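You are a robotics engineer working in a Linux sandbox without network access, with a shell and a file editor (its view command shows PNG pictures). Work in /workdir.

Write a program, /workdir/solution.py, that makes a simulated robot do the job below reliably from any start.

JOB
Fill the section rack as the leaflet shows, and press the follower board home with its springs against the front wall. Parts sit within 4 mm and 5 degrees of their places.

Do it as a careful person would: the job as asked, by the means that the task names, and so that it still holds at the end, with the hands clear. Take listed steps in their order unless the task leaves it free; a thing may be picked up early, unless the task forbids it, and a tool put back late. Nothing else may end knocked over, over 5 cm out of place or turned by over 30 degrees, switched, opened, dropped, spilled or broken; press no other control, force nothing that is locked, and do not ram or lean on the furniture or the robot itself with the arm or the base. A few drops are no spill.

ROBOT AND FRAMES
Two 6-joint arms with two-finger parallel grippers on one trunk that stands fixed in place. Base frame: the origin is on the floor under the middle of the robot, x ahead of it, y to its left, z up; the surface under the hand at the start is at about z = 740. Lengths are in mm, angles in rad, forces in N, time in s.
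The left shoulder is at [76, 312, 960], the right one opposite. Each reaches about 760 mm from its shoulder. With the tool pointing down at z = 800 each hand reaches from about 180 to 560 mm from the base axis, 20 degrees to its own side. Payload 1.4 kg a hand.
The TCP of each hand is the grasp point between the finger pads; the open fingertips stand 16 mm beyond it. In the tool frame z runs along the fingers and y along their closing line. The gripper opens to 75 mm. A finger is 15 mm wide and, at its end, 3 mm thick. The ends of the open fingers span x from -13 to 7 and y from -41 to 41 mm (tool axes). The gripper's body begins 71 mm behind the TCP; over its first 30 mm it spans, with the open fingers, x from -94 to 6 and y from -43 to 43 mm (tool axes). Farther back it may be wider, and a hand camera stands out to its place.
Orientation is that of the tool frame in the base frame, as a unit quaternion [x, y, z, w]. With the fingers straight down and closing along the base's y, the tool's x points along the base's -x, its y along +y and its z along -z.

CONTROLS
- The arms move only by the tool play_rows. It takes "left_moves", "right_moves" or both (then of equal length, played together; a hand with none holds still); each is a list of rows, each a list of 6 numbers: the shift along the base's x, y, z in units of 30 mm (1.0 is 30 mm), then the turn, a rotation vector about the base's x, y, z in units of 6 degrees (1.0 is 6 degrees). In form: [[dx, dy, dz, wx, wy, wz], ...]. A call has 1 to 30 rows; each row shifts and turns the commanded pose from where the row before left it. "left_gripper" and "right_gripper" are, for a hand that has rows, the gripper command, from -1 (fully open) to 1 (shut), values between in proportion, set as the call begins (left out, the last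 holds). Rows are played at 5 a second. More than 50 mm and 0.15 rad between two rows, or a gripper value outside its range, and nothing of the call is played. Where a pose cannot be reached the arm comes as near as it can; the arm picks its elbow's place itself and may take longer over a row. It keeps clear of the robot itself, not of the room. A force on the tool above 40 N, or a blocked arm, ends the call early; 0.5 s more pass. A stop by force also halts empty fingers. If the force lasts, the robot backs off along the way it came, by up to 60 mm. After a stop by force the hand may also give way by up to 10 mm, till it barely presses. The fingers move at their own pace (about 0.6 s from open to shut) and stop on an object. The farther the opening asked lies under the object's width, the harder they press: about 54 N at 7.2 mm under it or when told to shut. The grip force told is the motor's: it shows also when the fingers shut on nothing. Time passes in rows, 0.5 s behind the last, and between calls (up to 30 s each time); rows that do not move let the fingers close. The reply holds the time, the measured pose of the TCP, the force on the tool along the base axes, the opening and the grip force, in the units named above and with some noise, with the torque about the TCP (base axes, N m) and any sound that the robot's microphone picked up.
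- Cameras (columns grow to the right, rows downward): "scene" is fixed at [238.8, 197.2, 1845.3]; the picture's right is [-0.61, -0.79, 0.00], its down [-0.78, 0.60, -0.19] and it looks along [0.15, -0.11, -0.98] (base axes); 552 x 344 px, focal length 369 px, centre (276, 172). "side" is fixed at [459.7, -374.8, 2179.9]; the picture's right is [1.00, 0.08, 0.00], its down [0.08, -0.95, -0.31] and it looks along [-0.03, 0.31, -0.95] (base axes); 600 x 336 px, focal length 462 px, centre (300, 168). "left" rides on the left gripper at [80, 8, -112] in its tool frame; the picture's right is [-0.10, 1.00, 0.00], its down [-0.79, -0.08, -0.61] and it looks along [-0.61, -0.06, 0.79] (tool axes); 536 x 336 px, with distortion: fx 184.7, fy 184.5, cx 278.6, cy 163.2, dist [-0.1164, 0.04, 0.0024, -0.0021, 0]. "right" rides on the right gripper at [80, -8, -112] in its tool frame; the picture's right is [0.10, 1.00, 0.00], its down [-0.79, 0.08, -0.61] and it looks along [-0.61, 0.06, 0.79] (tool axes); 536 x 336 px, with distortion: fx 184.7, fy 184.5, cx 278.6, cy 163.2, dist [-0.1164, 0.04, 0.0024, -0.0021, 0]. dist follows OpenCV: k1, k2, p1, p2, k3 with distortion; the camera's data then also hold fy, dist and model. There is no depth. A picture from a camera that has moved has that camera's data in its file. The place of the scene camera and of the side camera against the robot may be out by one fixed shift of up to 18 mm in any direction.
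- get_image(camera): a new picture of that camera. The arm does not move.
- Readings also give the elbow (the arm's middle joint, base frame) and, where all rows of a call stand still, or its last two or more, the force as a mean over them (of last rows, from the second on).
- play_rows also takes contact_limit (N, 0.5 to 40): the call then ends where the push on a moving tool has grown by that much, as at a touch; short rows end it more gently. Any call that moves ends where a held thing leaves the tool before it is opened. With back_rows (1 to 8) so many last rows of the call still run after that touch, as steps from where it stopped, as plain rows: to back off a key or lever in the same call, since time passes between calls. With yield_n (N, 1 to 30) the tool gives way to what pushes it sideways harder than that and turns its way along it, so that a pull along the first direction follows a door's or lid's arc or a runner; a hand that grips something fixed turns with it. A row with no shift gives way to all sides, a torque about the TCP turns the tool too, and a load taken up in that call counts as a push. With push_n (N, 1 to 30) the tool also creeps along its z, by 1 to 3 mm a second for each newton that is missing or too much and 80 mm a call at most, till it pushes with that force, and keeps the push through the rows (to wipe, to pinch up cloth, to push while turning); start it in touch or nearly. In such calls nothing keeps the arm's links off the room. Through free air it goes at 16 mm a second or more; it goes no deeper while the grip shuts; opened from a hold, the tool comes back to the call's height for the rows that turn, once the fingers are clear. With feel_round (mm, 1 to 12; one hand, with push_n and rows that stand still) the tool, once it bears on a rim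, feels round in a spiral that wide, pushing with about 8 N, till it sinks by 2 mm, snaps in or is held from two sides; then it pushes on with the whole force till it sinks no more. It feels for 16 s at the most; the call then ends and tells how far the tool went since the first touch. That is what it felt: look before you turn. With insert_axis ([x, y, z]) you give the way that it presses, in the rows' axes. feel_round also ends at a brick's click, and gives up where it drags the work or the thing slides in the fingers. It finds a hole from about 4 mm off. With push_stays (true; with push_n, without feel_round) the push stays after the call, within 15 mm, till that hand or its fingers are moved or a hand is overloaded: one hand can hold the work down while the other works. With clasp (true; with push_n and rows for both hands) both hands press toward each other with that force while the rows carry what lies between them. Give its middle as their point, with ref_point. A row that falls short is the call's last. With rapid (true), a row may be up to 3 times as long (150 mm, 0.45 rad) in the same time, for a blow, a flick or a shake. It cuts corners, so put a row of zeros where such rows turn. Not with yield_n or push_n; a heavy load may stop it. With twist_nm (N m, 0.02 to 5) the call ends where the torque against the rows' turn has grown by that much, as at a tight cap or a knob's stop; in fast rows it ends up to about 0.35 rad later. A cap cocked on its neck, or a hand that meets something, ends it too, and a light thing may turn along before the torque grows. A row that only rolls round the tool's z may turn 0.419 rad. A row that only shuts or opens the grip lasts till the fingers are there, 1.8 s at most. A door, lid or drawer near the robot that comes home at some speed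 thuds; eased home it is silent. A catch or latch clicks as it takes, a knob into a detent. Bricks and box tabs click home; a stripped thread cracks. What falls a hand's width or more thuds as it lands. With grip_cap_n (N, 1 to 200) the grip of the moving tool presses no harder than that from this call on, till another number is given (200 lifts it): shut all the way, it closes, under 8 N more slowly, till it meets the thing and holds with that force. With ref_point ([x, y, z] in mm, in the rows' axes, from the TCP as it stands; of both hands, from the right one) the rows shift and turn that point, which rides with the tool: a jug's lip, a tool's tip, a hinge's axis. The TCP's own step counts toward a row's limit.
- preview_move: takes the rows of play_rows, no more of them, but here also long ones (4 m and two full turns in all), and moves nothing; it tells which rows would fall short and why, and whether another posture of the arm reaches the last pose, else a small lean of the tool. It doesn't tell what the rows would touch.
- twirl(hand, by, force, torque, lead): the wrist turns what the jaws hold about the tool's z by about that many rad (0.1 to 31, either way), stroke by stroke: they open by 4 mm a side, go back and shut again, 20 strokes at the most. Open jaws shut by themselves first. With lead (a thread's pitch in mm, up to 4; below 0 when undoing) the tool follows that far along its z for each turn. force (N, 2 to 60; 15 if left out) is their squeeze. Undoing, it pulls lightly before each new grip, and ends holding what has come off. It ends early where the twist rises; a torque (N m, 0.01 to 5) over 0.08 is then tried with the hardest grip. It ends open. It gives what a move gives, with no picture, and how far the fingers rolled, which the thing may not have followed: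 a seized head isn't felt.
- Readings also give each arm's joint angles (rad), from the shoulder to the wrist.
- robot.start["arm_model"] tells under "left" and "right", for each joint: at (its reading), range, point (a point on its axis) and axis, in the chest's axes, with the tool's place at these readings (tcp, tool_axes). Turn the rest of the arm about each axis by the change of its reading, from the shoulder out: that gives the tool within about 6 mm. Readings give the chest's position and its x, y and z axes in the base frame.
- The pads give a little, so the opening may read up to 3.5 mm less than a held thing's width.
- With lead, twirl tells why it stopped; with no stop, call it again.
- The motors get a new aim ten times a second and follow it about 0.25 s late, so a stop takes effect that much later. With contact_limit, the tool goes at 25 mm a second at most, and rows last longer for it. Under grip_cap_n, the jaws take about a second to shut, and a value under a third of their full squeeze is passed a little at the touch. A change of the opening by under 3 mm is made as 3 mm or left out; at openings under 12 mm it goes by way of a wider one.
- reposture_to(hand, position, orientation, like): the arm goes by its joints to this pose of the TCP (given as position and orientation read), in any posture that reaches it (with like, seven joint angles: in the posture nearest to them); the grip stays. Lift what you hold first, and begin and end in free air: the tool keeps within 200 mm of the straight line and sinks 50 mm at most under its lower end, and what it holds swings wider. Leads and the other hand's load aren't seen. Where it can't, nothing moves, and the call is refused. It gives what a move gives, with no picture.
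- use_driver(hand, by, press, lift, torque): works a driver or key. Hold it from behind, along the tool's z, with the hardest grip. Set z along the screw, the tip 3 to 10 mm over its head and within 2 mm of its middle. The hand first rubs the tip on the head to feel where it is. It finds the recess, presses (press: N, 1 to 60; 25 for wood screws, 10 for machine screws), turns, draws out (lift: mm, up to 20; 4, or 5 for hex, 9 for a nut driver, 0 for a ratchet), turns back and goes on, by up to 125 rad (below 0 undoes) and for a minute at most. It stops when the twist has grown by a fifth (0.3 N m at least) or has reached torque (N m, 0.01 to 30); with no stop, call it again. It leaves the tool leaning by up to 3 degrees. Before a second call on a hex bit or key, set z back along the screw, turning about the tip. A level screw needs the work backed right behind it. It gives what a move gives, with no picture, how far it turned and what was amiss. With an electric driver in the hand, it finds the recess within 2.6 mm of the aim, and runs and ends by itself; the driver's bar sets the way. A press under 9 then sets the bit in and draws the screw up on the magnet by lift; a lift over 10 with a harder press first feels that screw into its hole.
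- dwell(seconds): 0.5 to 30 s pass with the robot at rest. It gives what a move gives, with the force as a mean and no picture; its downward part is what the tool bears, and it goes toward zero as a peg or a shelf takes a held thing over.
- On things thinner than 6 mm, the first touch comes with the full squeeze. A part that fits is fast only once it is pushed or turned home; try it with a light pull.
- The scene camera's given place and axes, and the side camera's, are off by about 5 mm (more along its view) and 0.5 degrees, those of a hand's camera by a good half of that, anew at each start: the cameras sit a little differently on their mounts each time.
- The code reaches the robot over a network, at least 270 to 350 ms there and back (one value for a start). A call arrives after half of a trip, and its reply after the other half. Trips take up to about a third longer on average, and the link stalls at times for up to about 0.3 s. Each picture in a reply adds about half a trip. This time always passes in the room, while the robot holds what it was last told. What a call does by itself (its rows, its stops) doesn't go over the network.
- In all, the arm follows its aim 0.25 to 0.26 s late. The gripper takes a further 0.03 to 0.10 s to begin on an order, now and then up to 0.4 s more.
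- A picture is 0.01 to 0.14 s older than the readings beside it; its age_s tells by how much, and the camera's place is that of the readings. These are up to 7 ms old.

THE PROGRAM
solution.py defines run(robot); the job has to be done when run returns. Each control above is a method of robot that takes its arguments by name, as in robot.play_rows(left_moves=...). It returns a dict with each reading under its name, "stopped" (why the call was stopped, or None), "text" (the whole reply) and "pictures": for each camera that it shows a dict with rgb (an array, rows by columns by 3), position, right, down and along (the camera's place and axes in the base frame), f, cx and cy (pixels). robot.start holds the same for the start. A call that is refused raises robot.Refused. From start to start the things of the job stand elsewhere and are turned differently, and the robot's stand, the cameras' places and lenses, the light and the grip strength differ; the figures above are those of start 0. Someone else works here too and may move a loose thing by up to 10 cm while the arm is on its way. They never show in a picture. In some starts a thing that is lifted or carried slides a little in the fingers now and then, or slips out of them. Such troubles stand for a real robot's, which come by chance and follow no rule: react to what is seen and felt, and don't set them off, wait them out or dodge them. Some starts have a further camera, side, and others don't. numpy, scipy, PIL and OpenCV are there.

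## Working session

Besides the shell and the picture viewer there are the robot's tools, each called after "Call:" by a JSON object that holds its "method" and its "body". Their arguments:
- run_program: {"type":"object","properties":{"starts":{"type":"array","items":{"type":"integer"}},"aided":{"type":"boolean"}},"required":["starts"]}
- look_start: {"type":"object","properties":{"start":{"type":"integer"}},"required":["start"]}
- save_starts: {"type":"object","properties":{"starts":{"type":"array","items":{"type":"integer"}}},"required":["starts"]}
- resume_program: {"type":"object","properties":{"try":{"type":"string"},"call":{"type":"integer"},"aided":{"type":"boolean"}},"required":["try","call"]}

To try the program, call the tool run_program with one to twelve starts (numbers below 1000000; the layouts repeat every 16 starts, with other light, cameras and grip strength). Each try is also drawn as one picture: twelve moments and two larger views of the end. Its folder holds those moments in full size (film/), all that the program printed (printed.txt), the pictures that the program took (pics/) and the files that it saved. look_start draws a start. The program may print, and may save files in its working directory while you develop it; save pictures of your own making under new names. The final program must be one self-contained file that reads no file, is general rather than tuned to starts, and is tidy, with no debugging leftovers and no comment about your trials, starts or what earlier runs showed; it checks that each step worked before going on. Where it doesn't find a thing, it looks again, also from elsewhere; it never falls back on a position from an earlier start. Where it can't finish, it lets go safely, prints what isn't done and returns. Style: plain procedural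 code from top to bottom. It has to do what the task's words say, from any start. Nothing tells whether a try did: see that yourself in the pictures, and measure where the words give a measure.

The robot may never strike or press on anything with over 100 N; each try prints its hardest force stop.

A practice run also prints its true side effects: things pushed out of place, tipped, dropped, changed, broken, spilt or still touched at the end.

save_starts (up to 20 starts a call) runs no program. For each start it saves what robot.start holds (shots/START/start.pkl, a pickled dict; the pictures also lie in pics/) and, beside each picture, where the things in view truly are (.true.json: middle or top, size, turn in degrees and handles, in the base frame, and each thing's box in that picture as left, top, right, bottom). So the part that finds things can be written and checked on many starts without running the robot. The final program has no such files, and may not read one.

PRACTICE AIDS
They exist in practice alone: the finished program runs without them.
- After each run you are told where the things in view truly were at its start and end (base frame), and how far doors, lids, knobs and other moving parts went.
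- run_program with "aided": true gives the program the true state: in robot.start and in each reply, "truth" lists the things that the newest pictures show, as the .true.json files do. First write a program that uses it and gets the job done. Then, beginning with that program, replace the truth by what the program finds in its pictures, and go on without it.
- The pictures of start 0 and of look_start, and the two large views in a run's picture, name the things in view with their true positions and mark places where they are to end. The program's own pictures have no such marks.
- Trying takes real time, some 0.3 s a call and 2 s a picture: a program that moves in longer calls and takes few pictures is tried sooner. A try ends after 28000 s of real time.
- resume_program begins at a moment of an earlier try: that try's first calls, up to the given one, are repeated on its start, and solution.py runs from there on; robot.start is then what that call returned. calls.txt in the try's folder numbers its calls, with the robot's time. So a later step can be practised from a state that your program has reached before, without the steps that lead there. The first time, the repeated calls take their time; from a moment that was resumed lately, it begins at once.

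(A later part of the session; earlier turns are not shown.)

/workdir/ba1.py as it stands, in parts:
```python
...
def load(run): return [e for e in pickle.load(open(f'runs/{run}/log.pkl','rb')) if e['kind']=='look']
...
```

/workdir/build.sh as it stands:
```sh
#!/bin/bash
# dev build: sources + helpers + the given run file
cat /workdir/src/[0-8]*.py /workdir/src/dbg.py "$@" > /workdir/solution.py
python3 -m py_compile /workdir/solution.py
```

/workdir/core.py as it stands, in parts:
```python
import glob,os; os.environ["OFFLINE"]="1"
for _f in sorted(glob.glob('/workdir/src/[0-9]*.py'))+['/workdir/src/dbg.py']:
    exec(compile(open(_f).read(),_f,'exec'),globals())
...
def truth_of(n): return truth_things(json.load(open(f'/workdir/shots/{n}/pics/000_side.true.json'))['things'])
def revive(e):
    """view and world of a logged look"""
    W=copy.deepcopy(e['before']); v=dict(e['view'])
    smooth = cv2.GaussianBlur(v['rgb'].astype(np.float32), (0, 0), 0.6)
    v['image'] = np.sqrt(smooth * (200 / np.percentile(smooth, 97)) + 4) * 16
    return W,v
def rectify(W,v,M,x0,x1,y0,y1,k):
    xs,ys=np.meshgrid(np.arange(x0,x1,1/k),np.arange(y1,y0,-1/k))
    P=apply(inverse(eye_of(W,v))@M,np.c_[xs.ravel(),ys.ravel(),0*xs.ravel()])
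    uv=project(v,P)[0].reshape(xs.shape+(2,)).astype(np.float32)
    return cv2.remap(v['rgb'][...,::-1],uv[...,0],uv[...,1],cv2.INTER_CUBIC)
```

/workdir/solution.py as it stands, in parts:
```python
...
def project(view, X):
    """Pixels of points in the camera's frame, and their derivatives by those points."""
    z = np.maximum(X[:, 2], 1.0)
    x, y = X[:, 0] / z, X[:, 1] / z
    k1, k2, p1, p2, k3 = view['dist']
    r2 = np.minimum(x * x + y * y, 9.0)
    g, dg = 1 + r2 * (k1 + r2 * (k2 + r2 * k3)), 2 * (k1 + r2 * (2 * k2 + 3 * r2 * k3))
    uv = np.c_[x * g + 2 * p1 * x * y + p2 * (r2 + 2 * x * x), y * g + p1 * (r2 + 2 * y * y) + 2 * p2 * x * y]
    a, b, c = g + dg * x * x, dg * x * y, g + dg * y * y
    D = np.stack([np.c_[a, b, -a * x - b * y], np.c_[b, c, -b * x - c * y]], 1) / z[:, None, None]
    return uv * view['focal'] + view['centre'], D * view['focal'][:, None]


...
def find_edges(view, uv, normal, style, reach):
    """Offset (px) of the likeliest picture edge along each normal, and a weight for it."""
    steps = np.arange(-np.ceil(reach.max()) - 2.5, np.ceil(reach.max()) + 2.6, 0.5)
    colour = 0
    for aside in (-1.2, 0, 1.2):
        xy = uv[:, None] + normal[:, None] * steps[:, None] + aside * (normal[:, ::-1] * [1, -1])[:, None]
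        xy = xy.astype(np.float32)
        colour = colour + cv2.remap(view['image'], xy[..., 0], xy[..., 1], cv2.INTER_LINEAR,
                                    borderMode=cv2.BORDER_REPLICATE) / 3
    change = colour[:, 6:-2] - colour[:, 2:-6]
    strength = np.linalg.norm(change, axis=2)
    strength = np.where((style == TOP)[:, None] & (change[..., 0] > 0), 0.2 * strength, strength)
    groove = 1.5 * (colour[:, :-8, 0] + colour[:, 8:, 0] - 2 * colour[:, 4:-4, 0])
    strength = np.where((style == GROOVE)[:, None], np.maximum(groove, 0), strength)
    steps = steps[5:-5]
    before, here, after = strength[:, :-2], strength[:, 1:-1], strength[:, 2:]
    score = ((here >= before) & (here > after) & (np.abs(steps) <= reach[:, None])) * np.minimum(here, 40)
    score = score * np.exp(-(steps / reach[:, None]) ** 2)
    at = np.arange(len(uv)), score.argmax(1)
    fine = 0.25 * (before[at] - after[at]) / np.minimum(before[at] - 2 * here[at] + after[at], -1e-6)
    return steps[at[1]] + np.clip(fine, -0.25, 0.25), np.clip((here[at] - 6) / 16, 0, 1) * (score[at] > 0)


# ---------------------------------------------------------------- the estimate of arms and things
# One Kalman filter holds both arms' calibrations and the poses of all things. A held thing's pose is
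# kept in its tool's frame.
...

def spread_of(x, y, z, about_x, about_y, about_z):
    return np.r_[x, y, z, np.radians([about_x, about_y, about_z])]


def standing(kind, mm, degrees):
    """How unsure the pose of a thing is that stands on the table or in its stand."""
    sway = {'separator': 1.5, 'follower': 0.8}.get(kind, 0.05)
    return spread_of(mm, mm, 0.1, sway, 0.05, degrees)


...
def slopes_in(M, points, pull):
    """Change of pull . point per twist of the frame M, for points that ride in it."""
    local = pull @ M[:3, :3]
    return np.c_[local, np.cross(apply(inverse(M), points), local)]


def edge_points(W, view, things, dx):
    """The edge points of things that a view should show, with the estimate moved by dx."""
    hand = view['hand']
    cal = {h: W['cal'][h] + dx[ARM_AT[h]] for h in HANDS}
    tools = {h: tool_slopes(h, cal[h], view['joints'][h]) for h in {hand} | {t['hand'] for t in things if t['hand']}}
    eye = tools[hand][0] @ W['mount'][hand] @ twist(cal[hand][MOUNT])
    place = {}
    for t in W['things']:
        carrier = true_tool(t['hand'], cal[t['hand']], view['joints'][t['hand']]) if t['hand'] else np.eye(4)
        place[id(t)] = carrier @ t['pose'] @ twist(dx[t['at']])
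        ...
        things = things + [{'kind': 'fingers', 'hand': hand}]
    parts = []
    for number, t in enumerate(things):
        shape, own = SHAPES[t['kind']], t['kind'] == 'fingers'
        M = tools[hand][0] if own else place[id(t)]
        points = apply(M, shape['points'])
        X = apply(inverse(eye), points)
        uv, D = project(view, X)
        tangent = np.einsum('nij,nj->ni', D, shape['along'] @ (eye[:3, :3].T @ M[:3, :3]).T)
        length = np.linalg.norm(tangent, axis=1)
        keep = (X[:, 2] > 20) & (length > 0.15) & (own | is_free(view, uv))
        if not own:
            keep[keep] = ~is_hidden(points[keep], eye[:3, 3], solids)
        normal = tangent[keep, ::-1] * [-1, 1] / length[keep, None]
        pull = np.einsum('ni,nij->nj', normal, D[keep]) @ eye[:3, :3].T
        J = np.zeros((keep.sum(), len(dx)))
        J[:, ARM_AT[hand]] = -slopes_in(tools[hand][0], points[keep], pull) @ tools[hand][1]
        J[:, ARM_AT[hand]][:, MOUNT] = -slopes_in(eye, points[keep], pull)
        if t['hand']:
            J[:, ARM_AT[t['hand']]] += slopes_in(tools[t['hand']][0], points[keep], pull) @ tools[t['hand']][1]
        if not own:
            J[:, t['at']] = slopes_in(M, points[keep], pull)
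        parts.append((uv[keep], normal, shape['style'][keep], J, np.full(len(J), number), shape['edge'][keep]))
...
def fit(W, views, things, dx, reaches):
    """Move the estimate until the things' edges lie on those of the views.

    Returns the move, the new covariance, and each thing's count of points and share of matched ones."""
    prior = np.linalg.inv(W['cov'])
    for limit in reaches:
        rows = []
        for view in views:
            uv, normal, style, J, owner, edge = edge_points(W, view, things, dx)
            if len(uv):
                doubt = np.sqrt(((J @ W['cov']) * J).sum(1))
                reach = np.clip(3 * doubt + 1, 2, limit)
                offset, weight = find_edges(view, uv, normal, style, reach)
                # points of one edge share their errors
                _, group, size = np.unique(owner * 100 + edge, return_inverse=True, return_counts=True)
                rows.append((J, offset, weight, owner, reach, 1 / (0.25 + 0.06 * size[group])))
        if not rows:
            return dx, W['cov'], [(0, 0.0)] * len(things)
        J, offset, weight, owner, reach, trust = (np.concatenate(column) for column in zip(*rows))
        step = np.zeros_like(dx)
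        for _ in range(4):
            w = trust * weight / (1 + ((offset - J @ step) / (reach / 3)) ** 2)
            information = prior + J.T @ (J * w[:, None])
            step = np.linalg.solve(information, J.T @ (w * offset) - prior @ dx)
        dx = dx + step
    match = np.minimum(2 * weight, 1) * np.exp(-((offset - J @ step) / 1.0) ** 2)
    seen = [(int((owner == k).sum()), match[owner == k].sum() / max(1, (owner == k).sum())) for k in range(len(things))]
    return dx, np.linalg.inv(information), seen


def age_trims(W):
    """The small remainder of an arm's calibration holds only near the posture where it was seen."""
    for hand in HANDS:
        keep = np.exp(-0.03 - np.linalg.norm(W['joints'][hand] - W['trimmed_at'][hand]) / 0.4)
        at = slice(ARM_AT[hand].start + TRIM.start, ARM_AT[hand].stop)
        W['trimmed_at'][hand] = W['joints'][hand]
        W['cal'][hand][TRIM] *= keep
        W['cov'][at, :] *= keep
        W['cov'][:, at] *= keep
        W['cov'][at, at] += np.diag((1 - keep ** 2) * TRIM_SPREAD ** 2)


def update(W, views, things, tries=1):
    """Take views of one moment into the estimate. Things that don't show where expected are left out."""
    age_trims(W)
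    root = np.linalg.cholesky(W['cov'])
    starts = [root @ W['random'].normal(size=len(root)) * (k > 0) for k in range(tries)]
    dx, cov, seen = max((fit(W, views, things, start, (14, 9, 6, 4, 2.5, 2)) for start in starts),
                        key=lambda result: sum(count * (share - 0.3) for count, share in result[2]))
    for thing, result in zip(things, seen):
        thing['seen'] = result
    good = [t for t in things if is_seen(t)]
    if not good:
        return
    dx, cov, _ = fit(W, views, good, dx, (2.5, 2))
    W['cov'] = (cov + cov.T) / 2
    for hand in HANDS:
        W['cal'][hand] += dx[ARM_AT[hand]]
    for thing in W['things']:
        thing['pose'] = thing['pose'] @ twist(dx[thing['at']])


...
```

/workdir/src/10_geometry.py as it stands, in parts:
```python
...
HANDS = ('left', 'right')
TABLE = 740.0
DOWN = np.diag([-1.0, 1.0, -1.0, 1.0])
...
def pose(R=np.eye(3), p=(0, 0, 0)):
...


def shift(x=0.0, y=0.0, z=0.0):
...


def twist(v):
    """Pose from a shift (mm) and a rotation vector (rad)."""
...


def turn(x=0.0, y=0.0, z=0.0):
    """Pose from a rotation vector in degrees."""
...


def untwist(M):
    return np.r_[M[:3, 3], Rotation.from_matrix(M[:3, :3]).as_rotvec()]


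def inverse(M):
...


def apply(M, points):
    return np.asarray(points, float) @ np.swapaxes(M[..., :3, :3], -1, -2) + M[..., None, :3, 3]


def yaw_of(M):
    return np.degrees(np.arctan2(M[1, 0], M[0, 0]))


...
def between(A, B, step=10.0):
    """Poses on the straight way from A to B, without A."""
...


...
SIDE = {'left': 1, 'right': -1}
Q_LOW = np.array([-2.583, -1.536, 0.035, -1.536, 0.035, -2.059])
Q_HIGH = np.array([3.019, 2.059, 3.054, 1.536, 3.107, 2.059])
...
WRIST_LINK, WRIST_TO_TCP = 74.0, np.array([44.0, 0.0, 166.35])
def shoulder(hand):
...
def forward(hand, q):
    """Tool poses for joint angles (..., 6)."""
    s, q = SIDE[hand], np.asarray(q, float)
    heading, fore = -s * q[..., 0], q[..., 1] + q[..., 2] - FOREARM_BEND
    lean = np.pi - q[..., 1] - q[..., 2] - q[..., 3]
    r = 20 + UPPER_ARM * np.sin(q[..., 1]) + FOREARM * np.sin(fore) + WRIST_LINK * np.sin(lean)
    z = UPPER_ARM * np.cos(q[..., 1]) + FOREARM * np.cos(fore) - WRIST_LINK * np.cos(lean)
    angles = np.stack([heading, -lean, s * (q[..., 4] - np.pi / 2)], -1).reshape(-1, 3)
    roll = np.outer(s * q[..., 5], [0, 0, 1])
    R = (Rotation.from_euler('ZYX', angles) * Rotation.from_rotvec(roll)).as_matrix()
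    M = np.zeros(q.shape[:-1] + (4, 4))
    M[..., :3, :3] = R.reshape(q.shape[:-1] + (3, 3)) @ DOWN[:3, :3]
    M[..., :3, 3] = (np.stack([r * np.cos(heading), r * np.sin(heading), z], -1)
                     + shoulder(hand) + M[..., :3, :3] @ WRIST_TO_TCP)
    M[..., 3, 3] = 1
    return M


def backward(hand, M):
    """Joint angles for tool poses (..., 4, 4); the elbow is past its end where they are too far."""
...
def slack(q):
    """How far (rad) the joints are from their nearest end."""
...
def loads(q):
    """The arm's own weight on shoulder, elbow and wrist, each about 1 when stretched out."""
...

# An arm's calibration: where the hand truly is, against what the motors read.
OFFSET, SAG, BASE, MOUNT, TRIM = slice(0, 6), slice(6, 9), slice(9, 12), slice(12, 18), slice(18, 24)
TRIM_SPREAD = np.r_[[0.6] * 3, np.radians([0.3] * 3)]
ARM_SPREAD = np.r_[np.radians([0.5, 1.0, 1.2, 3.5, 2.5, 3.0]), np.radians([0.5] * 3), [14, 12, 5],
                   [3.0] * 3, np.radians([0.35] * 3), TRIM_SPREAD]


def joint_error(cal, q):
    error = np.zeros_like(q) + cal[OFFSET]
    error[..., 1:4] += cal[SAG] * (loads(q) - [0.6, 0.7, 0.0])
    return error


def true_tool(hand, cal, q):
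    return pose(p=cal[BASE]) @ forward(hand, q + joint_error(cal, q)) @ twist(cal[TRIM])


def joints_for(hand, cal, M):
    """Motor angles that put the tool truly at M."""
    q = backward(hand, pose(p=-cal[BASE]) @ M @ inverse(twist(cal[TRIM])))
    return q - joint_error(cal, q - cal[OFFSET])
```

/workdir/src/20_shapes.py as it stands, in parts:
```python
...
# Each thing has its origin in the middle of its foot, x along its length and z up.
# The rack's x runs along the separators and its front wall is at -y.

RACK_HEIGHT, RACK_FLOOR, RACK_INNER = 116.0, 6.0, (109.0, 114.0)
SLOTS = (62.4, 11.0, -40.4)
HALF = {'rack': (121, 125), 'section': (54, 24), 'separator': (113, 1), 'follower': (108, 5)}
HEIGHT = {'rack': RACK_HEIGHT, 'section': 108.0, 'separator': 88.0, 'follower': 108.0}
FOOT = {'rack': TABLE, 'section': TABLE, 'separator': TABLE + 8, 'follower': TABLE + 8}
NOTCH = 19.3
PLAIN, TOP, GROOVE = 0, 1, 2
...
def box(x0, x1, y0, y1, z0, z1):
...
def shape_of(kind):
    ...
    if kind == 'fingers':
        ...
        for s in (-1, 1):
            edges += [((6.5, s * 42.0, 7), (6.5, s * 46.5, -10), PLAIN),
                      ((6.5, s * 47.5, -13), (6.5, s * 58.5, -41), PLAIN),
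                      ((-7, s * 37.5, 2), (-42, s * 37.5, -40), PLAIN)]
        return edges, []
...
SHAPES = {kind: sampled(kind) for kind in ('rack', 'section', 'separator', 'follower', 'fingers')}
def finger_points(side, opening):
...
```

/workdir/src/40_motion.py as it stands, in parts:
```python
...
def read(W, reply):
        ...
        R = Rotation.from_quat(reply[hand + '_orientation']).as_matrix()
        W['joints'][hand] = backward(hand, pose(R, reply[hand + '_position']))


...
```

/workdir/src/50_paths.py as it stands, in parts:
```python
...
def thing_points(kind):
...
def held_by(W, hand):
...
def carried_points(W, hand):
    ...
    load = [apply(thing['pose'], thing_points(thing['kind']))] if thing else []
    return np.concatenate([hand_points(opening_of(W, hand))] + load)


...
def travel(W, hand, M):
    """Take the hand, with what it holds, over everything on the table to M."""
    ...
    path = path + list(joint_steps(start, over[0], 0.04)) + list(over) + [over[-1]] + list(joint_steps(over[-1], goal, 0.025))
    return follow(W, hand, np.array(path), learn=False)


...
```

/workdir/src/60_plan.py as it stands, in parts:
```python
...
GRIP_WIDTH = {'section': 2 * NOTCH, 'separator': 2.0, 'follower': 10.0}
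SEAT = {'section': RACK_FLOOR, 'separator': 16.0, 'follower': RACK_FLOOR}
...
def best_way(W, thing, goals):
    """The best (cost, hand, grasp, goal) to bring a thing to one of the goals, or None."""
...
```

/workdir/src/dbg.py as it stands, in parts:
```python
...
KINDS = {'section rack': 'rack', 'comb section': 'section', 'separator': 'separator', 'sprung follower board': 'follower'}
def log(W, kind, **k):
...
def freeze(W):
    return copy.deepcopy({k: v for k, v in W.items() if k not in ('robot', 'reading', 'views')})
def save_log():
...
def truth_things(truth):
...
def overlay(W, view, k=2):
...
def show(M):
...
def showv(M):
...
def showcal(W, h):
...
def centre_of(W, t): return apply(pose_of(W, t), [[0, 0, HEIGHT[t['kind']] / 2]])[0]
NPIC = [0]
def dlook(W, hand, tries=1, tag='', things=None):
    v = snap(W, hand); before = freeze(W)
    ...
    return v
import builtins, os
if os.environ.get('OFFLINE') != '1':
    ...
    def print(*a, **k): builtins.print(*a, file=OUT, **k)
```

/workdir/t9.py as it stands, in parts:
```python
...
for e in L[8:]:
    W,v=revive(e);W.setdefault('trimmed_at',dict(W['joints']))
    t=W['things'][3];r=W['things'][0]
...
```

```bash
cd /workdir && python3 - <<'E'
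import re
p='src/10_geometry.py';s=open(p).read()
s=s.replace('''def apply(M, points):''','''def carry(M):
    """The matrix that takes a twist in the frame M to the same motion as a twist in M's parent frame."""
    A = np.kron(np.eye(2), M[:3, :3])
    A[:3, 3:] = np.cross(M[:3, 3], M[:3, :3].T).T
    return A


def apply(M, points):''')
a=s.index("# An arm's calibration")
s=s[:a]+'''# An arm's calibration: where the hand truly is, against what the motors read.
OFFSET, SAG, BASE, MOUNT, TRIM = slice(0, 6), slice(6, 9), slice(9, 15), slice(15, 21), slice(21, 27)
TRIM_SPREAD = spread_of(0.6, 0.6, 0.6, 0.2, 0.2, 0.2)
ARM_SPREAD = np.r_[np.radians([0.6, 0.8, 0.8, 3.5, 2.5, 3.0]), np.radians([0.5] * 3), spread_of(12, 8, 4, 0.4, 0.6, 0.1),
                   spread_of(2, 2, 3, 0.3, 0.3, 0.3), TRIM_SPREAD]


def joint_error(cal, q):
    error = np.zeros_like(q) + cal[OFFSET]
    error[..., 1:4] += cal[SAG] * (loads(q) - [0.6, 0.7, 0.0])
    return error


def base_of(hand, cal):
    return shift(*shoulder(hand)) @ twist(cal[BASE]) @ shift(*-shoulder(hand))


def true_tool(hand, cal, q):
    return base_of(hand, cal) @ forward(hand, q + joint_error(cal, q)) @ twist(cal[TRIM])


def joints_for(hand, cal, M):
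    """Motor angles that put the tool truly at M."""
    q = backward(hand, inverse(base_of(hand, cal)) @ M @ inverse(twist(cal[TRIM])))
    return q - joint_error(cal, q - cal[OFFSET])
'''
s=s.replace('''def yaw_of(M):''','''def spread_of(x, y, z, about_x, about_y, about_z):
    return np.r_[x, y, z, np.radians([about_x, about_y, about_z])]


def yaw_of(M):''')
# plain numpy forward kinematics
s=s.replace('''    angles = np.stack([heading, -lean, s * (q[..., 4] - np.pi / 2)], -1).reshape(-1, 3)
    roll = np.outer(s * q[..., 5], [0, 0, 1])
    R = (Rotation.from_euler('ZYX', angles) * Rotation.from_rotvec(roll)).as_matrix()
    M = np.zeros(q.shape[:-1] + (4, 4))
    M[..., :3, :3] = R.reshape(q.shape[:-1] + (3, 3)) @ DOWN[:3, :3]
    M[..., :3, 3] = (np.stack([r * np.cos(heading), r * np.sin(heading), z], -1)
                     + shoulder(hand) + M[..., :3, :3] @ WRIST_TO_TCP)
    M[..., 3, 3] = 1
    return M
''','''    M = about(2, heading) @ about(1, -lean) @ about(0, s * (q[..., 4] - np.pi / 2)) @ about(2, s * q[..., 5]) @ DOWN
    M[..., :3, 3] = (np.stack([r * np.cos(heading), r * np.sin(heading), z], -1)
                     + shoulder(hand) + M[..., :3, :3] @ WRIST_TO_TCP)
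    return M
''')
s=s.replace('''def untwist(M):''','''def about(axis, angles):
    """Poses turned about one axis (0, 1 or 2) by angles in rad."""
    M = np.zeros(np.shape(angles) + (4, 4)) + np.eye(4)
    a, b = (axis + 1) % 3, (axis + 2) % 3
    M[..., a, a] = M[..., b, b] = np.cos(angles)
    M[..., b, a], M[..., a, b] = np.sin(angles), -np.sin(angles)
    return M


def untwist(M):''')
open(p,'w').write(s)

p='src/20_shapes.py';s=open(p).read()
s=s.replace('''((6.5, s * 42.0, 7), (6.5, s * 46.5, -10), PLAIN)''','''((6.5, s * 40.9, 7), (6.5, s * 43.9, -10), PLAIN)''')
s=s.replace('''((6.5, s * 47.5, -13), (6.5, s * 58.5, -41), PLAIN)''','''((6.5, s * 44.8, -13), (6.5, s * 56.5, -41), PLAIN)''')
s=s.replace('''((-7, s * 37.5, 2), (-42, s * 37.5, -40), PLAIN)''','''((-7, s * 35.5, 2), (-42, s * 37.4, -40), PLAIN)''')
s=s.replace("SLOTS = (62.4, 11.0, -40.4)","SLOTS = (62.6, 11.2, -40.2)").replace("NOTCH = 19.3","NOTCH = 19.4")
s+='''

def hand_boxes(opening):
    w = opening / 2
    return np.array([box(-94, 8, -46, 46, -220, -62), box(60, 102, -28, 28, -133, -89), box(-10, 7, -w - 7, w + 7, -5, 16),
                     box(-30, 7, -w - 14, w + 14, -25, -5), box(-62, 7, -w - 24, w + 24, -62, -25)], float)
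'''
open(p,'w').write(s)
E
cat > src/30_vision.py <<'E'


# ---------------------------------------------------------------- pictures

def project(view, X):
    """Pixels of points in the camera's frame, and their derivatives by those points."""
    z = np.maximum(X[:, 2], 1.0)
    x, y = X[:, 0] / z, X[:, 1] / z
    k1, k2, p1, p2, k3 = view['dist']
    r2 = np.minimum(x * x + y * y, 9.0)
    g, dg = 1 + r2 * (k1 + r2 * (k2 + r2 * k3)), 2 * (k1 + r2 * (2 * k2 + 3 * r2 * k3))
    uv = np.c_[x * g + 2 * p1 * x * y + p2 * (r2 + 2 * x * x), y * g + p1 * (r2 + 2 * y * y) + 2 * p2 * x * y]
    a, b, c = g + dg * x * x, dg * x * y, g + dg * y * y
    D = np.stack([np.c_[a, b, -a * x - b * y], np.c_[b, c, -b * x - c * y]], 1) / z[:, None, None]
    return uv * view['focal'] + view['centre'], D * view['focal'][:, None]


def camera_of(picture):
    axes = np.array([picture['right'], picture['down'], picture['along']]).T
    return pose(Rotation.from_matrix(axes).as_matrix(), picture['position'])


def smoothed(rgb):
    image = cv2.GaussianBlur(rgb.astype(np.float32), (0, 0), 0.6)
    return image * (190 / np.percentile(image, 97))


def make_view(W, hand, picture):
    """A hand camera's picture with the arms' joints and the pixels that its own gripper leaves free."""
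    joints = dict(W['joints'])
    joints[hand] = backward(hand, camera_of(picture) @ inverse(W['mount'][hand]))
    view = {'hand': hand, 'joints': joints, 'opening': dict(W['opening']), 'rgb': picture['rgb'],
            'image': smoothed(picture['rgb']), 'dist': picture['dist'], 'focal': np.array([picture['f'], picture['fy']]),
            'centre': np.array([picture['cx'], picture['cy']]) - 0.5, 'fingers': False}
    free = np.ones(view['image'].shape[:2], np.uint8)
    body = [(x, y, z) for x in (-40, 8) for y in (-46, 46) for z in (-62, -125)]
    to_camera = inverse(W['mount'][hand] @ twist(W['cal'][hand][MOUNT]))
    for points in (finger_points(-1, W['opening'][hand]), finger_points(1, W['opening'][hand]), body):
        uv = project(view, apply(to_camera, points))[0]
        cv2.fillConvexPoly(free, cv2.convexHull(np.round(uv).astype(np.int32)), 0)
    view['free'] = cv2.erode(free, np.ones((7, 7), np.uint8), borderValue=0)
    return view


def is_free(view, uv):
    rows, columns = view['free'].shape
    return view['free'][np.clip(uv[:, 1], 0, rows - 1).astype(int), np.clip(uv[:, 0], 0, columns - 1).astype(int)] > 0


def is_hidden(points, eye, solids, beyond=1.0):
    """Which rays from the eye meet one of the solids (boxes, pose) before they reach their points."""
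    hidden = np.zeros(len(points), bool)
    for boxes, M in solids:
        back = inverse(M)
        start = apply(back, [eye])
        ray = (apply(back, points) - start + 1e-9).T[:, None]
        t0, t1 = (boxes[:, 0] + 0.2 - start).T[..., None] / ray, (boxes[:, 1] - 0.2 - start).T[..., None] / ray
        enter, leave = np.minimum(t0, t1).max(0), np.maximum(t0, t1).min(0)
        hidden |= ((enter < leave) & (leave > 0) & (enter < beyond)).any(0)
    return hidden


def find_edges(view, uv, normal, style, reach):
    """Offset (px) of the likeliest picture edge along each normal, and a weight for it."""
    steps = np.arange(-np.ceil(reach.max()) - 2.5, np.ceil(reach.max()) + 2.6, 0.5)
    colour = 0
    for aside in (-1.2, 0, 1.2):
        xy = uv[:, None] + normal[:, None] * steps[:, None] + aside * (normal[:, ::-1] * [1, -1])[:, None]
        xy = xy.astype(np.float32)
        colour = colour + cv2.remap(view['image'], xy[..., 0], xy[..., 1], cv2.INTER_LINEAR,
                                    borderMode=cv2.BORDER_REPLICATE) / 3
    change = colour[:, 6:-2] - colour[:, 2:-6]
    strength = np.linalg.norm(change, axis=2)
    strength = np.where(((style == TOP) & (reach > 3))[:, None] & (change[..., 0] > 0), 0.25 * strength, strength)
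    groove = 1.5 * (colour[:, :-8, 0] + colour[:, 8:, 0] - 2 * colour[:, 4:-4, 0])
    strength = np.where((style == GROOVE)[:, None], np.maximum(groove, 0), strength)
    steps = steps[5:-5]
    before, here, after = strength[:, :-2], strength[:, 1:-1], strength[:, 2:]
    score = ((here >= before) & (here > after) & (np.abs(steps) <= reach[:, None])) * np.minimum(here, 40)
    score = score * np.exp(-(steps / reach[:, None]) ** 2)
    at = np.arange(len(uv)), score.argmax(1)
    fine = 0.25 * (before[at] - after[at]) / np.minimum(before[at] - 2 * here[at] + after[at], -1e-6)
    return steps[at[1]] + np.clip(fine, -0.25, 0.25), np.clip((here[at] - 5) / 14, 0, 1) * (score[at] > 0)


# ---------------------------------------------------------------- the estimate of arms and things
# One Kalman filter holds both arms' calibrations and the poses of all things. A held thing's pose is
# kept in its tool's frame.

ARM_AT = {'left': slice(0, 27), 'right': slice(27, 54)}


def standing(kind, mm, degrees):
    """How unsure the pose of a thing is that stands on the table or in its stand."""
    sway = {'separator': 1.5, 'follower': 0.8}.get(kind, 0.05)
    return spread_of(mm, mm, 0.1, sway, 0.05, degrees)


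def unsettle(W, things, frame, spread):
    """Allow for these things having moved together, by a twist of a frame given beside their poses."""
    A = np.zeros((len(W['cov']), 6))
    for thing in things:
        A[thing['at']] = carry(inverse(thing['pose']) @ frame) * spread
    W['cov'] = W['cov'] + A @ A.T


def put_at(W, thing, M, spread, frame=None):
    """Forget what was known of a thing's pose."""
    thing['pose'] = M
    W['cov'][thing['at'], :] = W['cov'][:, thing['at']] = 0
    unsettle(W, [thing], M if frame is None else frame, spread)


def add_thing(W, kind, M, spread):
    n = len(W['cov'])
    W['cov'] = np.pad(W['cov'], (0, 6))
    thing = {'kind': kind, 'hand': None, 'at': slice(n, n + 6), 'placed': False, 'seen': (0, 0.0)}
    put_at(W, thing, M, spread)
    W['things'].append(thing)
    return thing


def tool_of(W, hand):
    return true_tool(hand, W['cal'][hand], W['joints'][hand])


def pose_of(W, thing):
    return tool_of(W, thing['hand']) @ thing['pose'] if thing['hand'] else thing['pose']


def eye_of(W, view):
    hand = view['hand']
    cal = W['cal'][hand]
    return true_tool(hand, cal, view['joints'][hand]) @ W['mount'][hand] @ twist(cal[MOUNT])


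def tool_slopes(hand, cal, q):
    """The tool's twist in its own frame per unit of each calibration value."""
    moved = inverse(true_tool(hand, cal, q)) @ np.array([true_tool(hand, cal + d, q) for d in np.eye(len(cal)) * 1e-5])
    return np.c_[moved[:, :3, 3], moved[:, 2, 1], moved[:, 0, 2], moved[:, 1, 0]].T / 1e-5


def slopes_in(M, points, pull):
    """Change of pull . point per twist of the frame M, for points that ride in it."""
    local = pull @ M[:3, :3]
    return np.c_[local, np.cross(apply(inverse(M), points), local)]


def edge_points(W, view, things, dx):
    """The edge points of things that a view should show, with the estimate moved by dx."""
    hand = view['hand']
    if 'slopes' not in view:
        view['slopes'] = {h: tool_slopes(h, W['cal'][h], view['joints'][h]) for h in HANDS}
    cal = {h: W['cal'][h] + dx[ARM_AT[h]] for h in HANDS}
    tools = {h: true_tool(h, cal[h], view['joints'][h]) for h in HANDS}
    eye = tools[hand] @ W['mount'][hand] @ twist(cal[hand][MOUNT])
    place = {id(t): tools.get(t['hand'], np.eye(4)) @ t['pose'] @ twist(dx[t['at']]) for t in W['things']}
    if view['fingers']:
        things = things + [{'kind': 'fingers', 'hand': hand}]
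    frames = [place.get(id(t), tools[hand]) for t in things]
    shapes = [SHAPES[t['kind']] for t in things]
    owner = np.repeat(np.arange(len(things)), [len(shape['edge']) for shape in shapes])
    points = np.concatenate([apply(M, shape['points']) for M, shape in zip(frames, shapes)])
    along = np.concatenate([shape['along'] @ M[:3, :3].T for M, shape in zip(frames, shapes)])
    style, edge = (np.concatenate([shape[key] for shape in shapes]) for key in ('style', 'edge'))
    X = apply(inverse(eye), points)
    uv, D = project(view, X)
    tangent = np.einsum('nij,nj->ni', D, along @ eye[:3, :3])
    length = np.linalg.norm(tangent, axis=1)
    keep = (X[:, 2] > 20) & (length > 0.15) & is_free(view, uv)
    solids = [(SHAPES[t['kind']]['boxes'], place[id(t)]) for t in W['things']]
    solids += [(hand_boxes(view['opening'][h]), tools[h]) for h in HANDS if h != hand]
    keep[keep] = ~is_hidden(points[keep], eye[:3, 3], solids)
    for number, t in enumerate(things):
        mine = keep & (owner == number)
        if t['kind'] == 'fingers':
            keep[owner == number] = True
        elif t['kind'] == 'separator':
            # of a thin board's twin edges only the outline counts
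            keep[mine] = ~is_hidden(points[mine], eye[:3, 3], [(shapes[number]['boxes'], frames[number])], np.inf)
    points, owner = points[keep], owner[keep]
    normal = tangent[keep, ::-1] * [-1, 1] / length[keep, None]
    pull = np.einsum('ni,nij->nj', normal, D[keep]) @ eye[:3, :3].T
    J = np.zeros((len(points), len(dx)))
    J[:, ARM_AT[hand]] = -slopes_in(tools[hand], points, pull) @ view['slopes'][hand]
    J[:, ARM_AT[hand]][:, MOUNT] = -slopes_in(eye, points, pull)
    for number, t in enumerate(things):
        mine, carrier = owner == number, t['hand']
        if carrier:
            J[mine, ARM_AT[carrier]] += slopes_in(tools[carrier], points[mine], pull[mine]) @ view['slopes'][carrier]
        if t['kind'] != 'fingers':
            J[mine, t['at']] = slopes_in(frames[number], points[mine], pull[mine])
    return uv[keep], normal, style[keep], J, owner, edge[keep]


def fit(W, views, things, dx, reaches):
    """Move the estimate until the things' edges lie on those of the views.

    Returns the move, the new covariance, and each thing's count of points and share of matched ones."""
    prior = np.linalg.inv(W['cov'])
    for limit in reaches:
        rows = []
        for view in views:
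            uv, normal, style, J, owner, edge = edge_points(W, view, things, dx)
            if len(uv):
                doubt = np.sqrt(((J @ W['cov']) * J).sum(1))
                reach = np.clip(3 * doubt + 1, 2, limit)
                offset, weight = find_edges(view, uv, normal, style, reach)
                # points of one edge share their errors
                _, group, size = np.unique(owner * 100 + edge, return_inverse=True, return_counts=True)
                rows.append((J, offset, weight, owner, reach, 1 / (0.25 + 0.06 * size[group])))
        if not rows:
            return dx, W['cov'], [(0, 0.0)] * len(things)
        J, offset, weight, owner, reach, trust = (np.concatenate(column) for column in zip(*rows))
        step = np.zeros_like(dx)
        for _ in range(4):
            w = trust * weight / (1 + ((offset - J @ step) / (reach / 3)) ** 2)
            information = prior + J.T @ (J * w[:, None])
            step = np.linalg.solve(information, J.T @ (w * offset) - prior @ dx)
        dx = dx + step
    match = np.minimum(2 * weight, 1) * np.exp(-(offset - J @ step) ** 2)
    seen = [(int((owner == k).sum()), match[owner == k].sum() / max(1, (owner == k).sum())) for k in range(len(things))]
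    return dx, np.linalg.inv(information), seen


def age_trims(W):
    """The small remainder of an arm's calibration holds only near the posture where it was seen."""
    for hand in HANDS:
        keep = np.exp(-0.03 - np.linalg.norm(W['joints'][hand] - W['trimmed_at'][hand]) / 0.4)
        at = slice(ARM_AT[hand].start + TRIM.start, ARM_AT[hand].stop)
        W['trimmed_at'][hand] = W['joints'][hand]
        W['cal'][hand][TRIM] *= keep
        W['cov'][at, :] *= keep
        W['cov'][:, at] *= keep
        W['cov'][at, at] += np.diag((1 - keep ** 2) * TRIM_SPREAD ** 2)


def update(W, views, things, tries=1):
    """Take views of one moment into the estimate. Things that don't show where expected are left out."""
    age_trims(W)
    root = np.linalg.cholesky(W['cov'])
    starts = [root @ W['random'].normal(size=len(root)) * (k > 0) for k in range(tries)]
    dx, cov, seen = max((fit(W, views, things, start, (14, 9, 6, 4, 2.5, 2)) for start in starts),
                        key=lambda result: sum(count * (share - 0.3) for count, share in result[2]))
    for thing, result in zip(things, seen):
        thing['seen'] = result
    good = [t for t in things if is_seen(t)]
    if not good:
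        return
    dx, cov, _ = fit(W, views, good, dx, (2.5, 2))
    W['cov'] = (cov + cov.T) / 2
    for hand in HANDS:
        W['cal'][hand] += dx[ARM_AT[hand]]
    for thing in W['things']:
        thing['pose'] = thing['pose'] @ twist(dx[thing['at']])


def is_seen(thing):
    count, share = thing['seen']
    return count >= 15 and share > 0.45
E
python3 - <<'E'
import pickle,numpy as np
np.set_printoptions(suppress=True,linewidth=200,precision=2)
# how well do joints hit their goal, by size of the step?
rows=[]
for r in ['007_start13','008_start5','009_start5','011_start13','011_start3','011_start10']:
    for e in pickle.load(open(f'/workdir/runs/{r}/log.pkl','rb')):
        if e['kind']=='follow' and 'peak' in e: rows.append((np.degrees(e['goal']-e['start']),np.degrees(e['end']-e['start']),e['way'],e['learn']))
want=np.array([r[0] for r in rows]);got=np.array([r[1] for r in rows]);way=np.array([r[2] for r in rows]);learn=np.array([r[3] for r in rows])
print(len(rows),learn.sum())
for lo,hi in((0,.035),(.035,.1),(.1,.2),(.2,.4),(.4,1),(1,3),(3,100)):
    print(lo,hi,[ '%d %.2f+-%.2f'%(m.sum(),((got-want)*np.sign(want))[m,j].mean(),((got-want)*np.sign(want))[m,j].std()) for j in range(6) for m in [(abs(want[:,j])>lo)&(abs(want[:,j])<=hi)&learn]])
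E
```

```text
407 187
0 0.035 ['26 -0.01+-0.06', '11 -0.01+-0.08', '9 -0.02+-0.15', '9 -0.02+-0.16', '21 -0.01+-0.08', '17 -0.01+-0.07']
0.035 0.1 ['28 -0.01+-0.05', '20 0.00+-0.14', '6 0.35+-0.30', '13 0.15+-0.24', '24 0.03+-0.11', '26 0.04+-0.09']
0.1 0.2 ['17 -0.05+-0.07', '13 -0.05+-0.12', '18 0.05+-0.24', '16 0.13+-0.24', '17 0.01+-0.13', '24 0.02+-0.13']
0.2 0.4 ['12 -0.03+-0.11', '15 -0.13+-0.25', '19 -0.12+-0.25', '17 -0.02+-0.21', '18 -0.05+-0.16', '18 -0.01+-0.18']
0.4 1 ['12 -0.02+-0.11', '5 -0.26+-0.31', '15 0.00+-0.35', '7 0.06+-0.20', '13 0.03+-0.37', '9 -0.09+-0.14']
1 3 ['2 0.14+-0.08', '17 0.12+-0.20', '20 -0.02+-0.20', '7 -0.10+-0.30', '0 nan+-nan', '2 0.05+-0.17']
3 100 ['0 nan+-nan', '16 0.05+-0.20', '10 0.01+-0.27', '28 -0.15+-0.28', '0 nan+-nan', '0 nan+-nan']<stdin>:11: RuntimeWarning: Mean of empty slice.
numpy/_core/_methods.py:144: RuntimeWarning: invalid value encountered in scalar divide
  ret = ret.dtype.type(ret / rcount)
numpy/_core/_methods.py:222: RuntimeWarning: Degrees of freedom <= 0 for slice
  ret = _var(a, axis=axis, dtype=dtype, out=out, ddof=ddof,
numpy/_core/_methods.py:180: RuntimeWarning: invalid value encountered in divide
  arrmean = um.true_divide(arrmean, div, out=arrmean,
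numpy/_core/_methods.py:214: RuntimeWarning: invalid value encountered in scalar divide
  ret = ret.dtype.type(ret / rcount)
```

```bash
cd /workdir && cat > src/40_motion.py <<'E'


# ---------------------------------------------------------------- moving
# A joint moves only once its command leads it by a friction band. Each move adds that lead, and
# learns from where the joint came to rest.

BAND = np.radians([0.45, 0.75, 0.55, 0.8, 0.7, 0.8])
BAND_PER_LOAD = np.radians([0.8, 0.6, 0.0])
SCATTER = np.radians([0.07, 0.14, 0.17, 0.17, 0.1, 0.1])
JOINT_SETS = [[j for j in range(6) if bits >> j & 1] for bits in range(1, 64)]


def read(W, reply):
    W['reading'] = reply
    for hand in HANDS:
        R = Rotation.from_quat(reply[hand + '_orientation']).as_matrix()
        W['joints'][hand] = backward(hand, pose(R, reply[hand + '_position']))
        W['opening'][hand] = reply[hand + '_gripper_width']


def lead_for(W, hand, q, way):
    """What to add to the command of joints that go up (1), down (-1) or are to rest (0)."""
    band = BAND.copy()
    band[1:4] += BAND_PER_LOAD * np.abs(loads(q))
    down, up = W['lead'][hand]
    return way * band + np.where(way > 0, up, np.where(way < 0, down, (up + down) / 2))


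def play(W, hand, commands, **options):
    """Send joint commands as rows. Returns False if the robot stopped short."""
    rows, last = [], W['command'][hand]
    for M in forward(hand, np.clip(commands, Q_LOW + 0.004, Q_HIGH - 0.004)):
        for step in between(last, M, 29.0 if np.linalg.norm(M[:3, 3] - last[:3, 3]) < 49 else 25.0):
            turned = Rotation.from_matrix(step[:3, :3] @ last[:3, :3].T).as_rotvec(degrees=True)
            rows.append(np.r_[(step[:3, 3] - last[:3, 3]) / 30, turned / 6].tolist())
            last = step
    for first in range(0, len(rows), 30):
        reply = W['robot'].play_rows(**{hand + '_moves': rows[first:first + 30]}, **options)
        read(W, reply)
        if reply['stopped'] or 'out of reach' in reply['text']:
            print('STOP', reply['stopped'], [l for l in reply['text'].split('\n') if 'reach' in l])
            W['command'][hand] = forward(hand, W['joints'][hand])
            return False
    W['command'][hand] = last
    return True


def follow(W, hand, path, learn=False, relax=True):
    """Lead the joints along a path of motor angles, one row each."""
    start = W['joints'][hand]
    held, way, commands = start.copy(), np.zeros(6), []
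    for q in path:
        moving = np.abs(q - held) > 0.0006
        way, held = np.where(moving, np.sign(q - held), way), np.where(moving, q, held)
        commands.append(q + lead_for(W, hand, q, way))
    goal = path[-1]
    commands += [commands[-1]] * 3 + [goal + lead_for(W, hand, goal, np.zeros(6))] * relax
    done = play(W, hand, np.array(commands))
    log(W, 'follow', hand=hand, start=start, goal=goal, way=way, peak=commands[-2], end=W['joints'][hand], learn=learn, n=len(path), lead=W['lead'][hand], load=getattr(held_by(W, hand), 'get', lambda k: None)('kind'))
    if done and learn:
        miss = np.clip(goal - W['joints'][hand], -0.01, 0.01)
        W['lead'][hand] += 0.6 * miss * [way < 0, way > 0]
    return done


def go_straight(W, hand, M, step=15.0, **options):
    path = joints_for(hand, W['cal'][hand], between(tool_of(W, hand), M, step))
    if slack(path).min() < 0:
        print('out of reach', hand, np.round(M[:3, 3]))
        return False
    return follow(W, hand, path, **options)


def misses(M, goal, marks):
    """The ways (mm) that marks on the tool have to go from M to the goal; height counts half."""
    return (apply(goal, marks) - apply(M, marks)) * [1, 1, 0.5]


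def error_to(W, hand, goal, marks):
    return np.linalg.norm(misses(tool_of(W, hand), goal, marks), axis=1).max()


def settle(W, hand, goal, marks, within):
    """Bring marks on the tool to where they are at the goal, in free air. Each nudge moves few joints."""
    for attempt in range(10):
        error, q = error_to(W, hand, goal, marks), W['joints'][hand]
        if error < within:
            return True
        if error > 6:
            if not go_straight(W, hand, goal, learn=True):
                return False
            continue
        miss = misses(tool_of(W, hand), goal, marks).ravel()
        J = misses(tool_of(W, hand), true_tool(hand, W['cal'][hand], q + np.eye(6) * 1e-4), marks).reshape(6, -1).T / 1e-4
        nudges = []
        for joints in JOINT_SETS:
            dq = np.zeros(6)
            dq[joints] = np.linalg.solve(J[:, joints].T @ J[:, joints] + 400 * np.eye(len(joints)), J[:, joints].T @ miss)
            if slack(q + dq) > 0:
                nudges.append((((miss - J @ dq) ** 2).sum() + 0.3 * ((J * SCATTER)[:, joints] ** 2).sum(), q + dq))
        if not nudges or not follow(W, hand, [min(nudges, key=lambda nudge: nudge[0])[1]], learn=True):
            return False
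    return error_to(W, hand, goal, marks) < within


def joint_steps(a, b, step=0.07):
    n = int(np.abs((b - a) * [1, 1, 0.8, 0.6, 0.6, 0.5]).max() / step) + 1
    return a + (b - a) * np.arange(1, n + 1)[:, None] / n


def set_grip(W, hand, opening):
    read(W, W['robot'].play_rows(**{hand + '_moves': [[0] * 6] * 5, hand + '_gripper': max(-1.0, 1 - opening / 37.5)}))


def snap(W, hand):
    return make_view(W, hand, W['robot'].get_image(camera=hand)['pictures'][hand])


def new_world(robot):
    W = {'robot': robot, 'joints': {}, 'opening': {}, 'things': [], 'random': np.random.default_rng(0),
         'cal': {hand: np.zeros(len(ARM_SPREAD)) for hand in HANDS}, 'cov': np.diag(np.tile(ARM_SPREAD, 2) ** 2),
         'lead': {hand: np.zeros((2, 6)) for hand in HANDS}}
    for cal in W['cal'].values():
        cal[SAG], cal[BASE] = np.radians([0.4, -0.1, 0.6]), spread_of(0, 0, 0, 0, -0.5, 0)
    read(W, robot.start)
    W['trimmed_at'] = dict(W['joints'])
    W['command'] = {hand: forward(hand, W['joints'][hand]) for hand in HANDS}
    W['mount'] = {hand: inverse(W['command'][hand]) @ camera_of(robot.start['pictures'][hand]) for hand in HANDS}
    return W
E
sed -i 's/hand_points(opening_of(W, hand))/hand_points(W['"'"'opening'"'"'][hand])/; s/return follow(W, hand, np.array(path), learn=False)/return follow(W, hand, np.array(path))/' src/50_paths.py
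python3 - <<'E'
p='/workdir/src/dbg.py';s=open(p).read()
a=s.index('def dlook');b=s.index('import builtins')
s=s[:a]+'''def dlook(W, hands, tries=1, tag='', things=None, fingers=False):
    hands = [hands] if isinstance(hands, str) else hands
    views = []
    for hand in hands:
        r = W['robot'].get_image(camera=hand); views.append(make_view(W, hand, r['pictures'][hand])); views[-1]['fingers'] = fingers
        if r.get('truth'): W['truth'] = (W.get('truth', []) if len(views) > 1 else []) + r['truth']
    before = freeze(W)
    update(W, views, things or W['things'], tries)
    NPIC[0] += 1
    log(W, 'look', views=[{k: x for k, x in v.items() if k not in ('image', 'slopes')} for v in views], before=before, tag=tag, n=NPIC[0])
    cv2.imwrite('ov_%03d.jpg' % NPIC[0], np.vstack([overlay(W, v) for v in views]))
    print('    look', NPIC[0], tag, ''.join(h[0] for h in hands), ' '.join('%d' % (100 * t['seen'][1]) if t['seen'][0] >= 15 else '-' for t in W['things']))
    return views
'''+s[b:]
s=s.replace("('robot', 'reading', 'views')","('robot', 'reading', 'views')")
open(p,'w').write(s)
p='/workdir/core.py';s=open(p).read()
a=s.index('def revive');b=s.index('def rectify')
s=s[:a]+'''def revive(e):
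    """world and views of a logged look"""
    return copy.deepcopy(e['before']),[dict(v,image=smoothed(v['rgb'])) for v in e['views']]
def looks(run): return {e['n']:e for e in pickle.load(open(f'/workdir/runs/{run}/log.pkl','rb')) if e['kind']=='look'}
'''+s[b:]
open(p,'w').write(s)
E
cat > ex/common.py <<'E'

def pinch_frame(t):
    """the frame at the pads' hold on a held thing, in the tool frame"""
    top = t['pose'] @ shift(z=HEIGHT[t['kind']])
    depth = 10.0 if t['kind'] == 'section' else 5.0
    return shift(z=depth)
def take_hold(W, hand, t):
    top = shift(z=HEIGHT[t['kind']])
    P = inverse(tool_of(W, hand)) @ t['pose'] @ top
    y = P[:3, 1]; want = np.array([0, y[1], y[2] if t['kind'] == 'section' else 0]); want /= np.linalg.norm(want)
    P[1, 3] = 0
    P[:3, :3] = twist(np.r_[0, 0, 0, np.cross(y, want)])[:3, :3] @ P[:3, :3]
    t['hand'] = hand
    put_at(W, t, P @ inverse(top), spread_of(1.5, 0.5, 1.5, 2 if t['kind'] == 'section' else 0.5, 1.5, 0.5), shift(z=8))
def slipped(W, t, degrees):
    unsettle(W, [t], shift(z=8), spread_of(0.3, 0.1, 0.3, 0.3, degrees, 0.3))
def jostled(W, mm=1.5):
    rack = W['things'][0]
    unsettle(W, [rack] + [t for t in W['things'] if t['placed']], rack['pose'], spread_of(mm, mm, 0, 0, 0, mm / 3))
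def let_go(W, hand, t, M):
    t['hand'] = None
    put_at(W, t, M, spread_of(1.5, 1, 2, 0.7, 0.5, 0.5))
def aim(W, hand, eye, target):
    d = np.subtract(target, eye); yaw = np.degrees(np.arctan2(d[1], d[0])); off = np.degrees(np.arctan2(np.hypot(d[0], d[1]), -d[2]))
    M = turn(z=yaw) @ turn(y=-(off - 20)) @ DOWN
    return shift(*(eye - apply(M, [W['mount'][hand][:3, 3]])[0])) @ M
def rel(W, t, goal): return showv(inverse(goal) @ pose_of(W, t))
def survey(W):
    for h in HANDS:
        s = SIDE[h]
        for i, (p, yaw, lean) in enumerate([((330, 330, 960), 0, 15), ((380, 150, 950), -30, 15), ((380, 230, 940), -90, 0), ((300, 400, 950), 0, 0), ((380, 280, 940), 70, 10)]):
            out = s * np.degrees(np.arctan2(p[1] - 300, p[0] - 60))
            M = shift(p[0], s * p[1], p[2]) @ turn(z=out) @ turn(y=-lean) @ turn(z=s * yaw - out) @ DOWN
            travel(W, h, M)
            dlook(W, h, 10 if i == 0 else 1, fingers=i == 1)
        print(showcal(W, h))
def other(h): return 'left' if h == 'right' else 'right'
def park(W, h):
    rack = W['things'][0]
    if W.get('parked') != h:
        set_grip(W, h, 75)
        eye = np.array([max(rack['pose'][0, 3] - 200, 190), rack['pose'][1, 3] + 220 * SIDE[h], 1060])
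        print('park', travel(W, h, aim(W, h, eye, apply(rack['pose'], [[0, 0, 130]])[0])))
    W['parked'] = h
def posed(kind, x, y, height, tip_x=0, tip_y=0, yaw=0):
    """pose in the rack's axes about a place, lowest point at a height above the table"""
    M = turn(z=yaw) @ turn(x=tip_x) @ turn(y=tip_y)
    return shift(x, y, height - apply(M, thing_points(kind))[:, 2].min()) @ M
def lead_through(W, h, t, poses, step=5, **k):
    path, last = [], tool_of(W, h)
    for P in poses:
        M = P @ inverse(t['pose']); path += list(between(last, M, step)); last = M
    q = joints_for(h, W['cal'][h], np.array(path))
    if slack(q).min() < 0: print('  SLACK', np.degrees(slack(q).min()))
    return follow(W, h, q, **k)
TIP_MARKS = np.array([(40, 0, 10), (-40, 0, 10), (0, 0, -30)], float)
def marks_of(t):
    x = HALF[t['kind']][0]
    return apply(t['pose'], [(x, 0, 0), (-x, 0, 0), (0, 0, 40)])
def pick(W, h, t, G):
    set_grip(W, h, GRIP_WIDTH[t['kind']] + 20)
    travel(W, h, t['pose'] @ G @ shift(z=-40)); dlook(W, h)
    settle(W, h, t['pose'] @ G @ shift(z=-25), TIP_MARKS, 2)
    settle(W, h, t['pose'] @ G, TIP_MARKS, 1.2); dlook(W, h)
    settle(W, h, t['pose'] @ G, TIP_MARKS, 1.5)
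    set_grip(W, h, 0); take_hold(W, h, t); G0 = t['pose'].copy()
    go_straight(W, h, shift(z=25) @ tool_of(W, h))
    dlook(W, h); print('  in hand', showv(inverse(G0) @ t['pose']), W['opening'][h])
def save_state(W, name):
    pickle.dump(freeze(W), open(name + '.pkl', 'wb')); print('STATE', name, 't', W['reading']['t'])
def load_state(robot, f):
    W = pickle.load(open(f, 'rb')); W['robot'] = robot; read(W, robot.start); return W
def feed(W, h, t, frame, spin, steps, **k):
    """steps: rows, x, y, height, tip_x, tip_y, wiggle at +x, wiggle at -x; the first is where it is"""
    poses = []; L = HALF[t['kind']][0]
    for a, b in zip(steps, steps[1:]):
        for n in range(1, b[0] + 1):
            x, y, z, tx, ty = np.add(a[1:6], np.subtract(b[1:6], a[1:6]) * n / b[0])
            plus, minus = np.multiply(b[6:8], np.sin(2 * np.pi * n / 8))
            poses.append(frame @ posed(t['kind'], x, y + (plus + minus) / 2, z, tx, ty, np.degrees((plus - minus) / (2 * L))) @ spin @ inverse(t['pose']))
    q = joints_for(h, W['cal'][h], np.array(poses))
    if slack(q).min() < 0: print('  SLACK', np.degrees(slack(q).min()))
    return follow(W, h, q, **k)
def ends(W, t, frame):
    """the foot's two ends in a frame"""
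    x = HALF[t['kind']][0]; P = apply(inverse(frame) @ pose_of(W, t), [(x, 0, 0), (-x, 0, 0)])
    return P[np.argsort(-P[:, 0])]
def truth_rel(W, t):
    T = W['truth']; r = [x for x in T if x['name'] == 'section rack'][0]
    c = centre_of(W, t); x = min((x for x in T if KINDS.get(x['name']) == t['kind']), key=lambda x: np.linalg.norm(np.subtract(x['centre'], c)))
    R = shift(*r['centre'][:2], TABLE) @ turn(z=r['yaw'])
    return 'T %s tilt %s foot %s rack %s %s' % (apply(inverse(R), [x['centre']])[0].round(1), x['tilt'], x['foot_top_z'][0] - TABLE, r['centre'][:2], r['yaw'])
E
cat > ex/e6.py <<'E'

def run(robot):
    W = new_world(robot)
    for k, M in truth_things(robot.start['truth']): add_thing(W, k, M, standing(k, 1.5, 1))
    try:
        survey(W)
        rack = W['things'][0]; t = [t for t in W['things'] if t['kind'] == 'separator'][-1]; y = SLOTS[1]; kind = 'separator'
        cost, h, G, goal = best_way(W, t, [rack['pose'] @ shift(0, y, SEAT[kind]) @ turn(z=a) for a in (0, 180)])
        spin = turn(z=180 * round(yaw_of(inverse(rack['pose']) @ goal) / 180))
        print('--- way', cost, h, show(G))
        park(W, other(h)); pick(W, h, t, G)
        s = np.sign((inverse(rack['pose']) @ shift(*shoulder(h)))[0, 3])
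        frame = lambda: rack['pose'] @ shift(0, y)
        travel(W, h, frame() @ posed(kind, -2.5 * s, 0, 126, 0, 4 * s) @ spin @ inverse(t['pose']))
        for trial, (dx, dy, wig) in enumerate([(0, 0, 0), (0, 0, 2.5), (0, 2, 2.5), (0, -2, 2.5), (2, 0, 2.5), (-2, 0, 2.5), (0, 1.2, 0), (0, -1.2, 0), (0, 0, 0), (0, 0, 1.5)]):
            wa, wb = ((wig, 0), (0, wig))[::int(s)]
            F = lambda: frame() @ shift(dx * s, dy)
            steps = [(0, -2.5 * s, 0, 122, 0, 4 * s, 0, 0), (2, -2.5 * s, 0, 117, 0, 4 * s, 0, 0), (16, -2.5 * s, 0, 110, 0, 4 * s, *wa),
                     (4, 3 * s, 0, 106, 0, 4 * s, 0, 0), (2, 2.5 * s, 0, 105, 0, 3.3 * s, 0, 0), (16, 2 * s, 0, 103, 0, 1.5 * s, *wb), (4, 0, 0, 98, 0, 0, 0, 0)]
            hover = lambda: F() @ posed(kind, *steps[0][1:6]) @ spin @ inverse(t['pose'])
            print('TRIAL', trial, dx, dy, wig, 's', s)
            for k in range(3):
                settle(W, h, hover(), marks_of(t), 1.0 if k else 2.5)
                dlook(W, HANDS); print('  hover', ends(W, t, frame()).ravel(), 'err %.1f' % error_to(W, h, hover(), marks_of(t)), truth_rel(W, t))
                if error_to(W, h, hover(), marks_of(t)) < 1.3: break
            for part in (steps[:3], steps[2:]):
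                before = t['pose'].copy()
                feed(W, h, t, F(), spin, part); slipped(W, t, 3); jostled(W)
                dlook(W, HANDS, 3); print('  after', ends(W, t, frame()).ravel(), 'slip', showv(inverse(shift(z=8)) @ t['pose'] @ inverse(before) @ shift(z=8)), truth_rel(W, t))
            go_straight(W, h, shift(z=TABLE + 124 - ends(W, t, np.eye(4))[:, 2].min()) @ tool_of(W, h), 5); slipped(W, t, 1); jostled(W)
    finally:
        save_log()
E
./build.sh ex/common.py ex/e6.py
```

```text
(no output)
```

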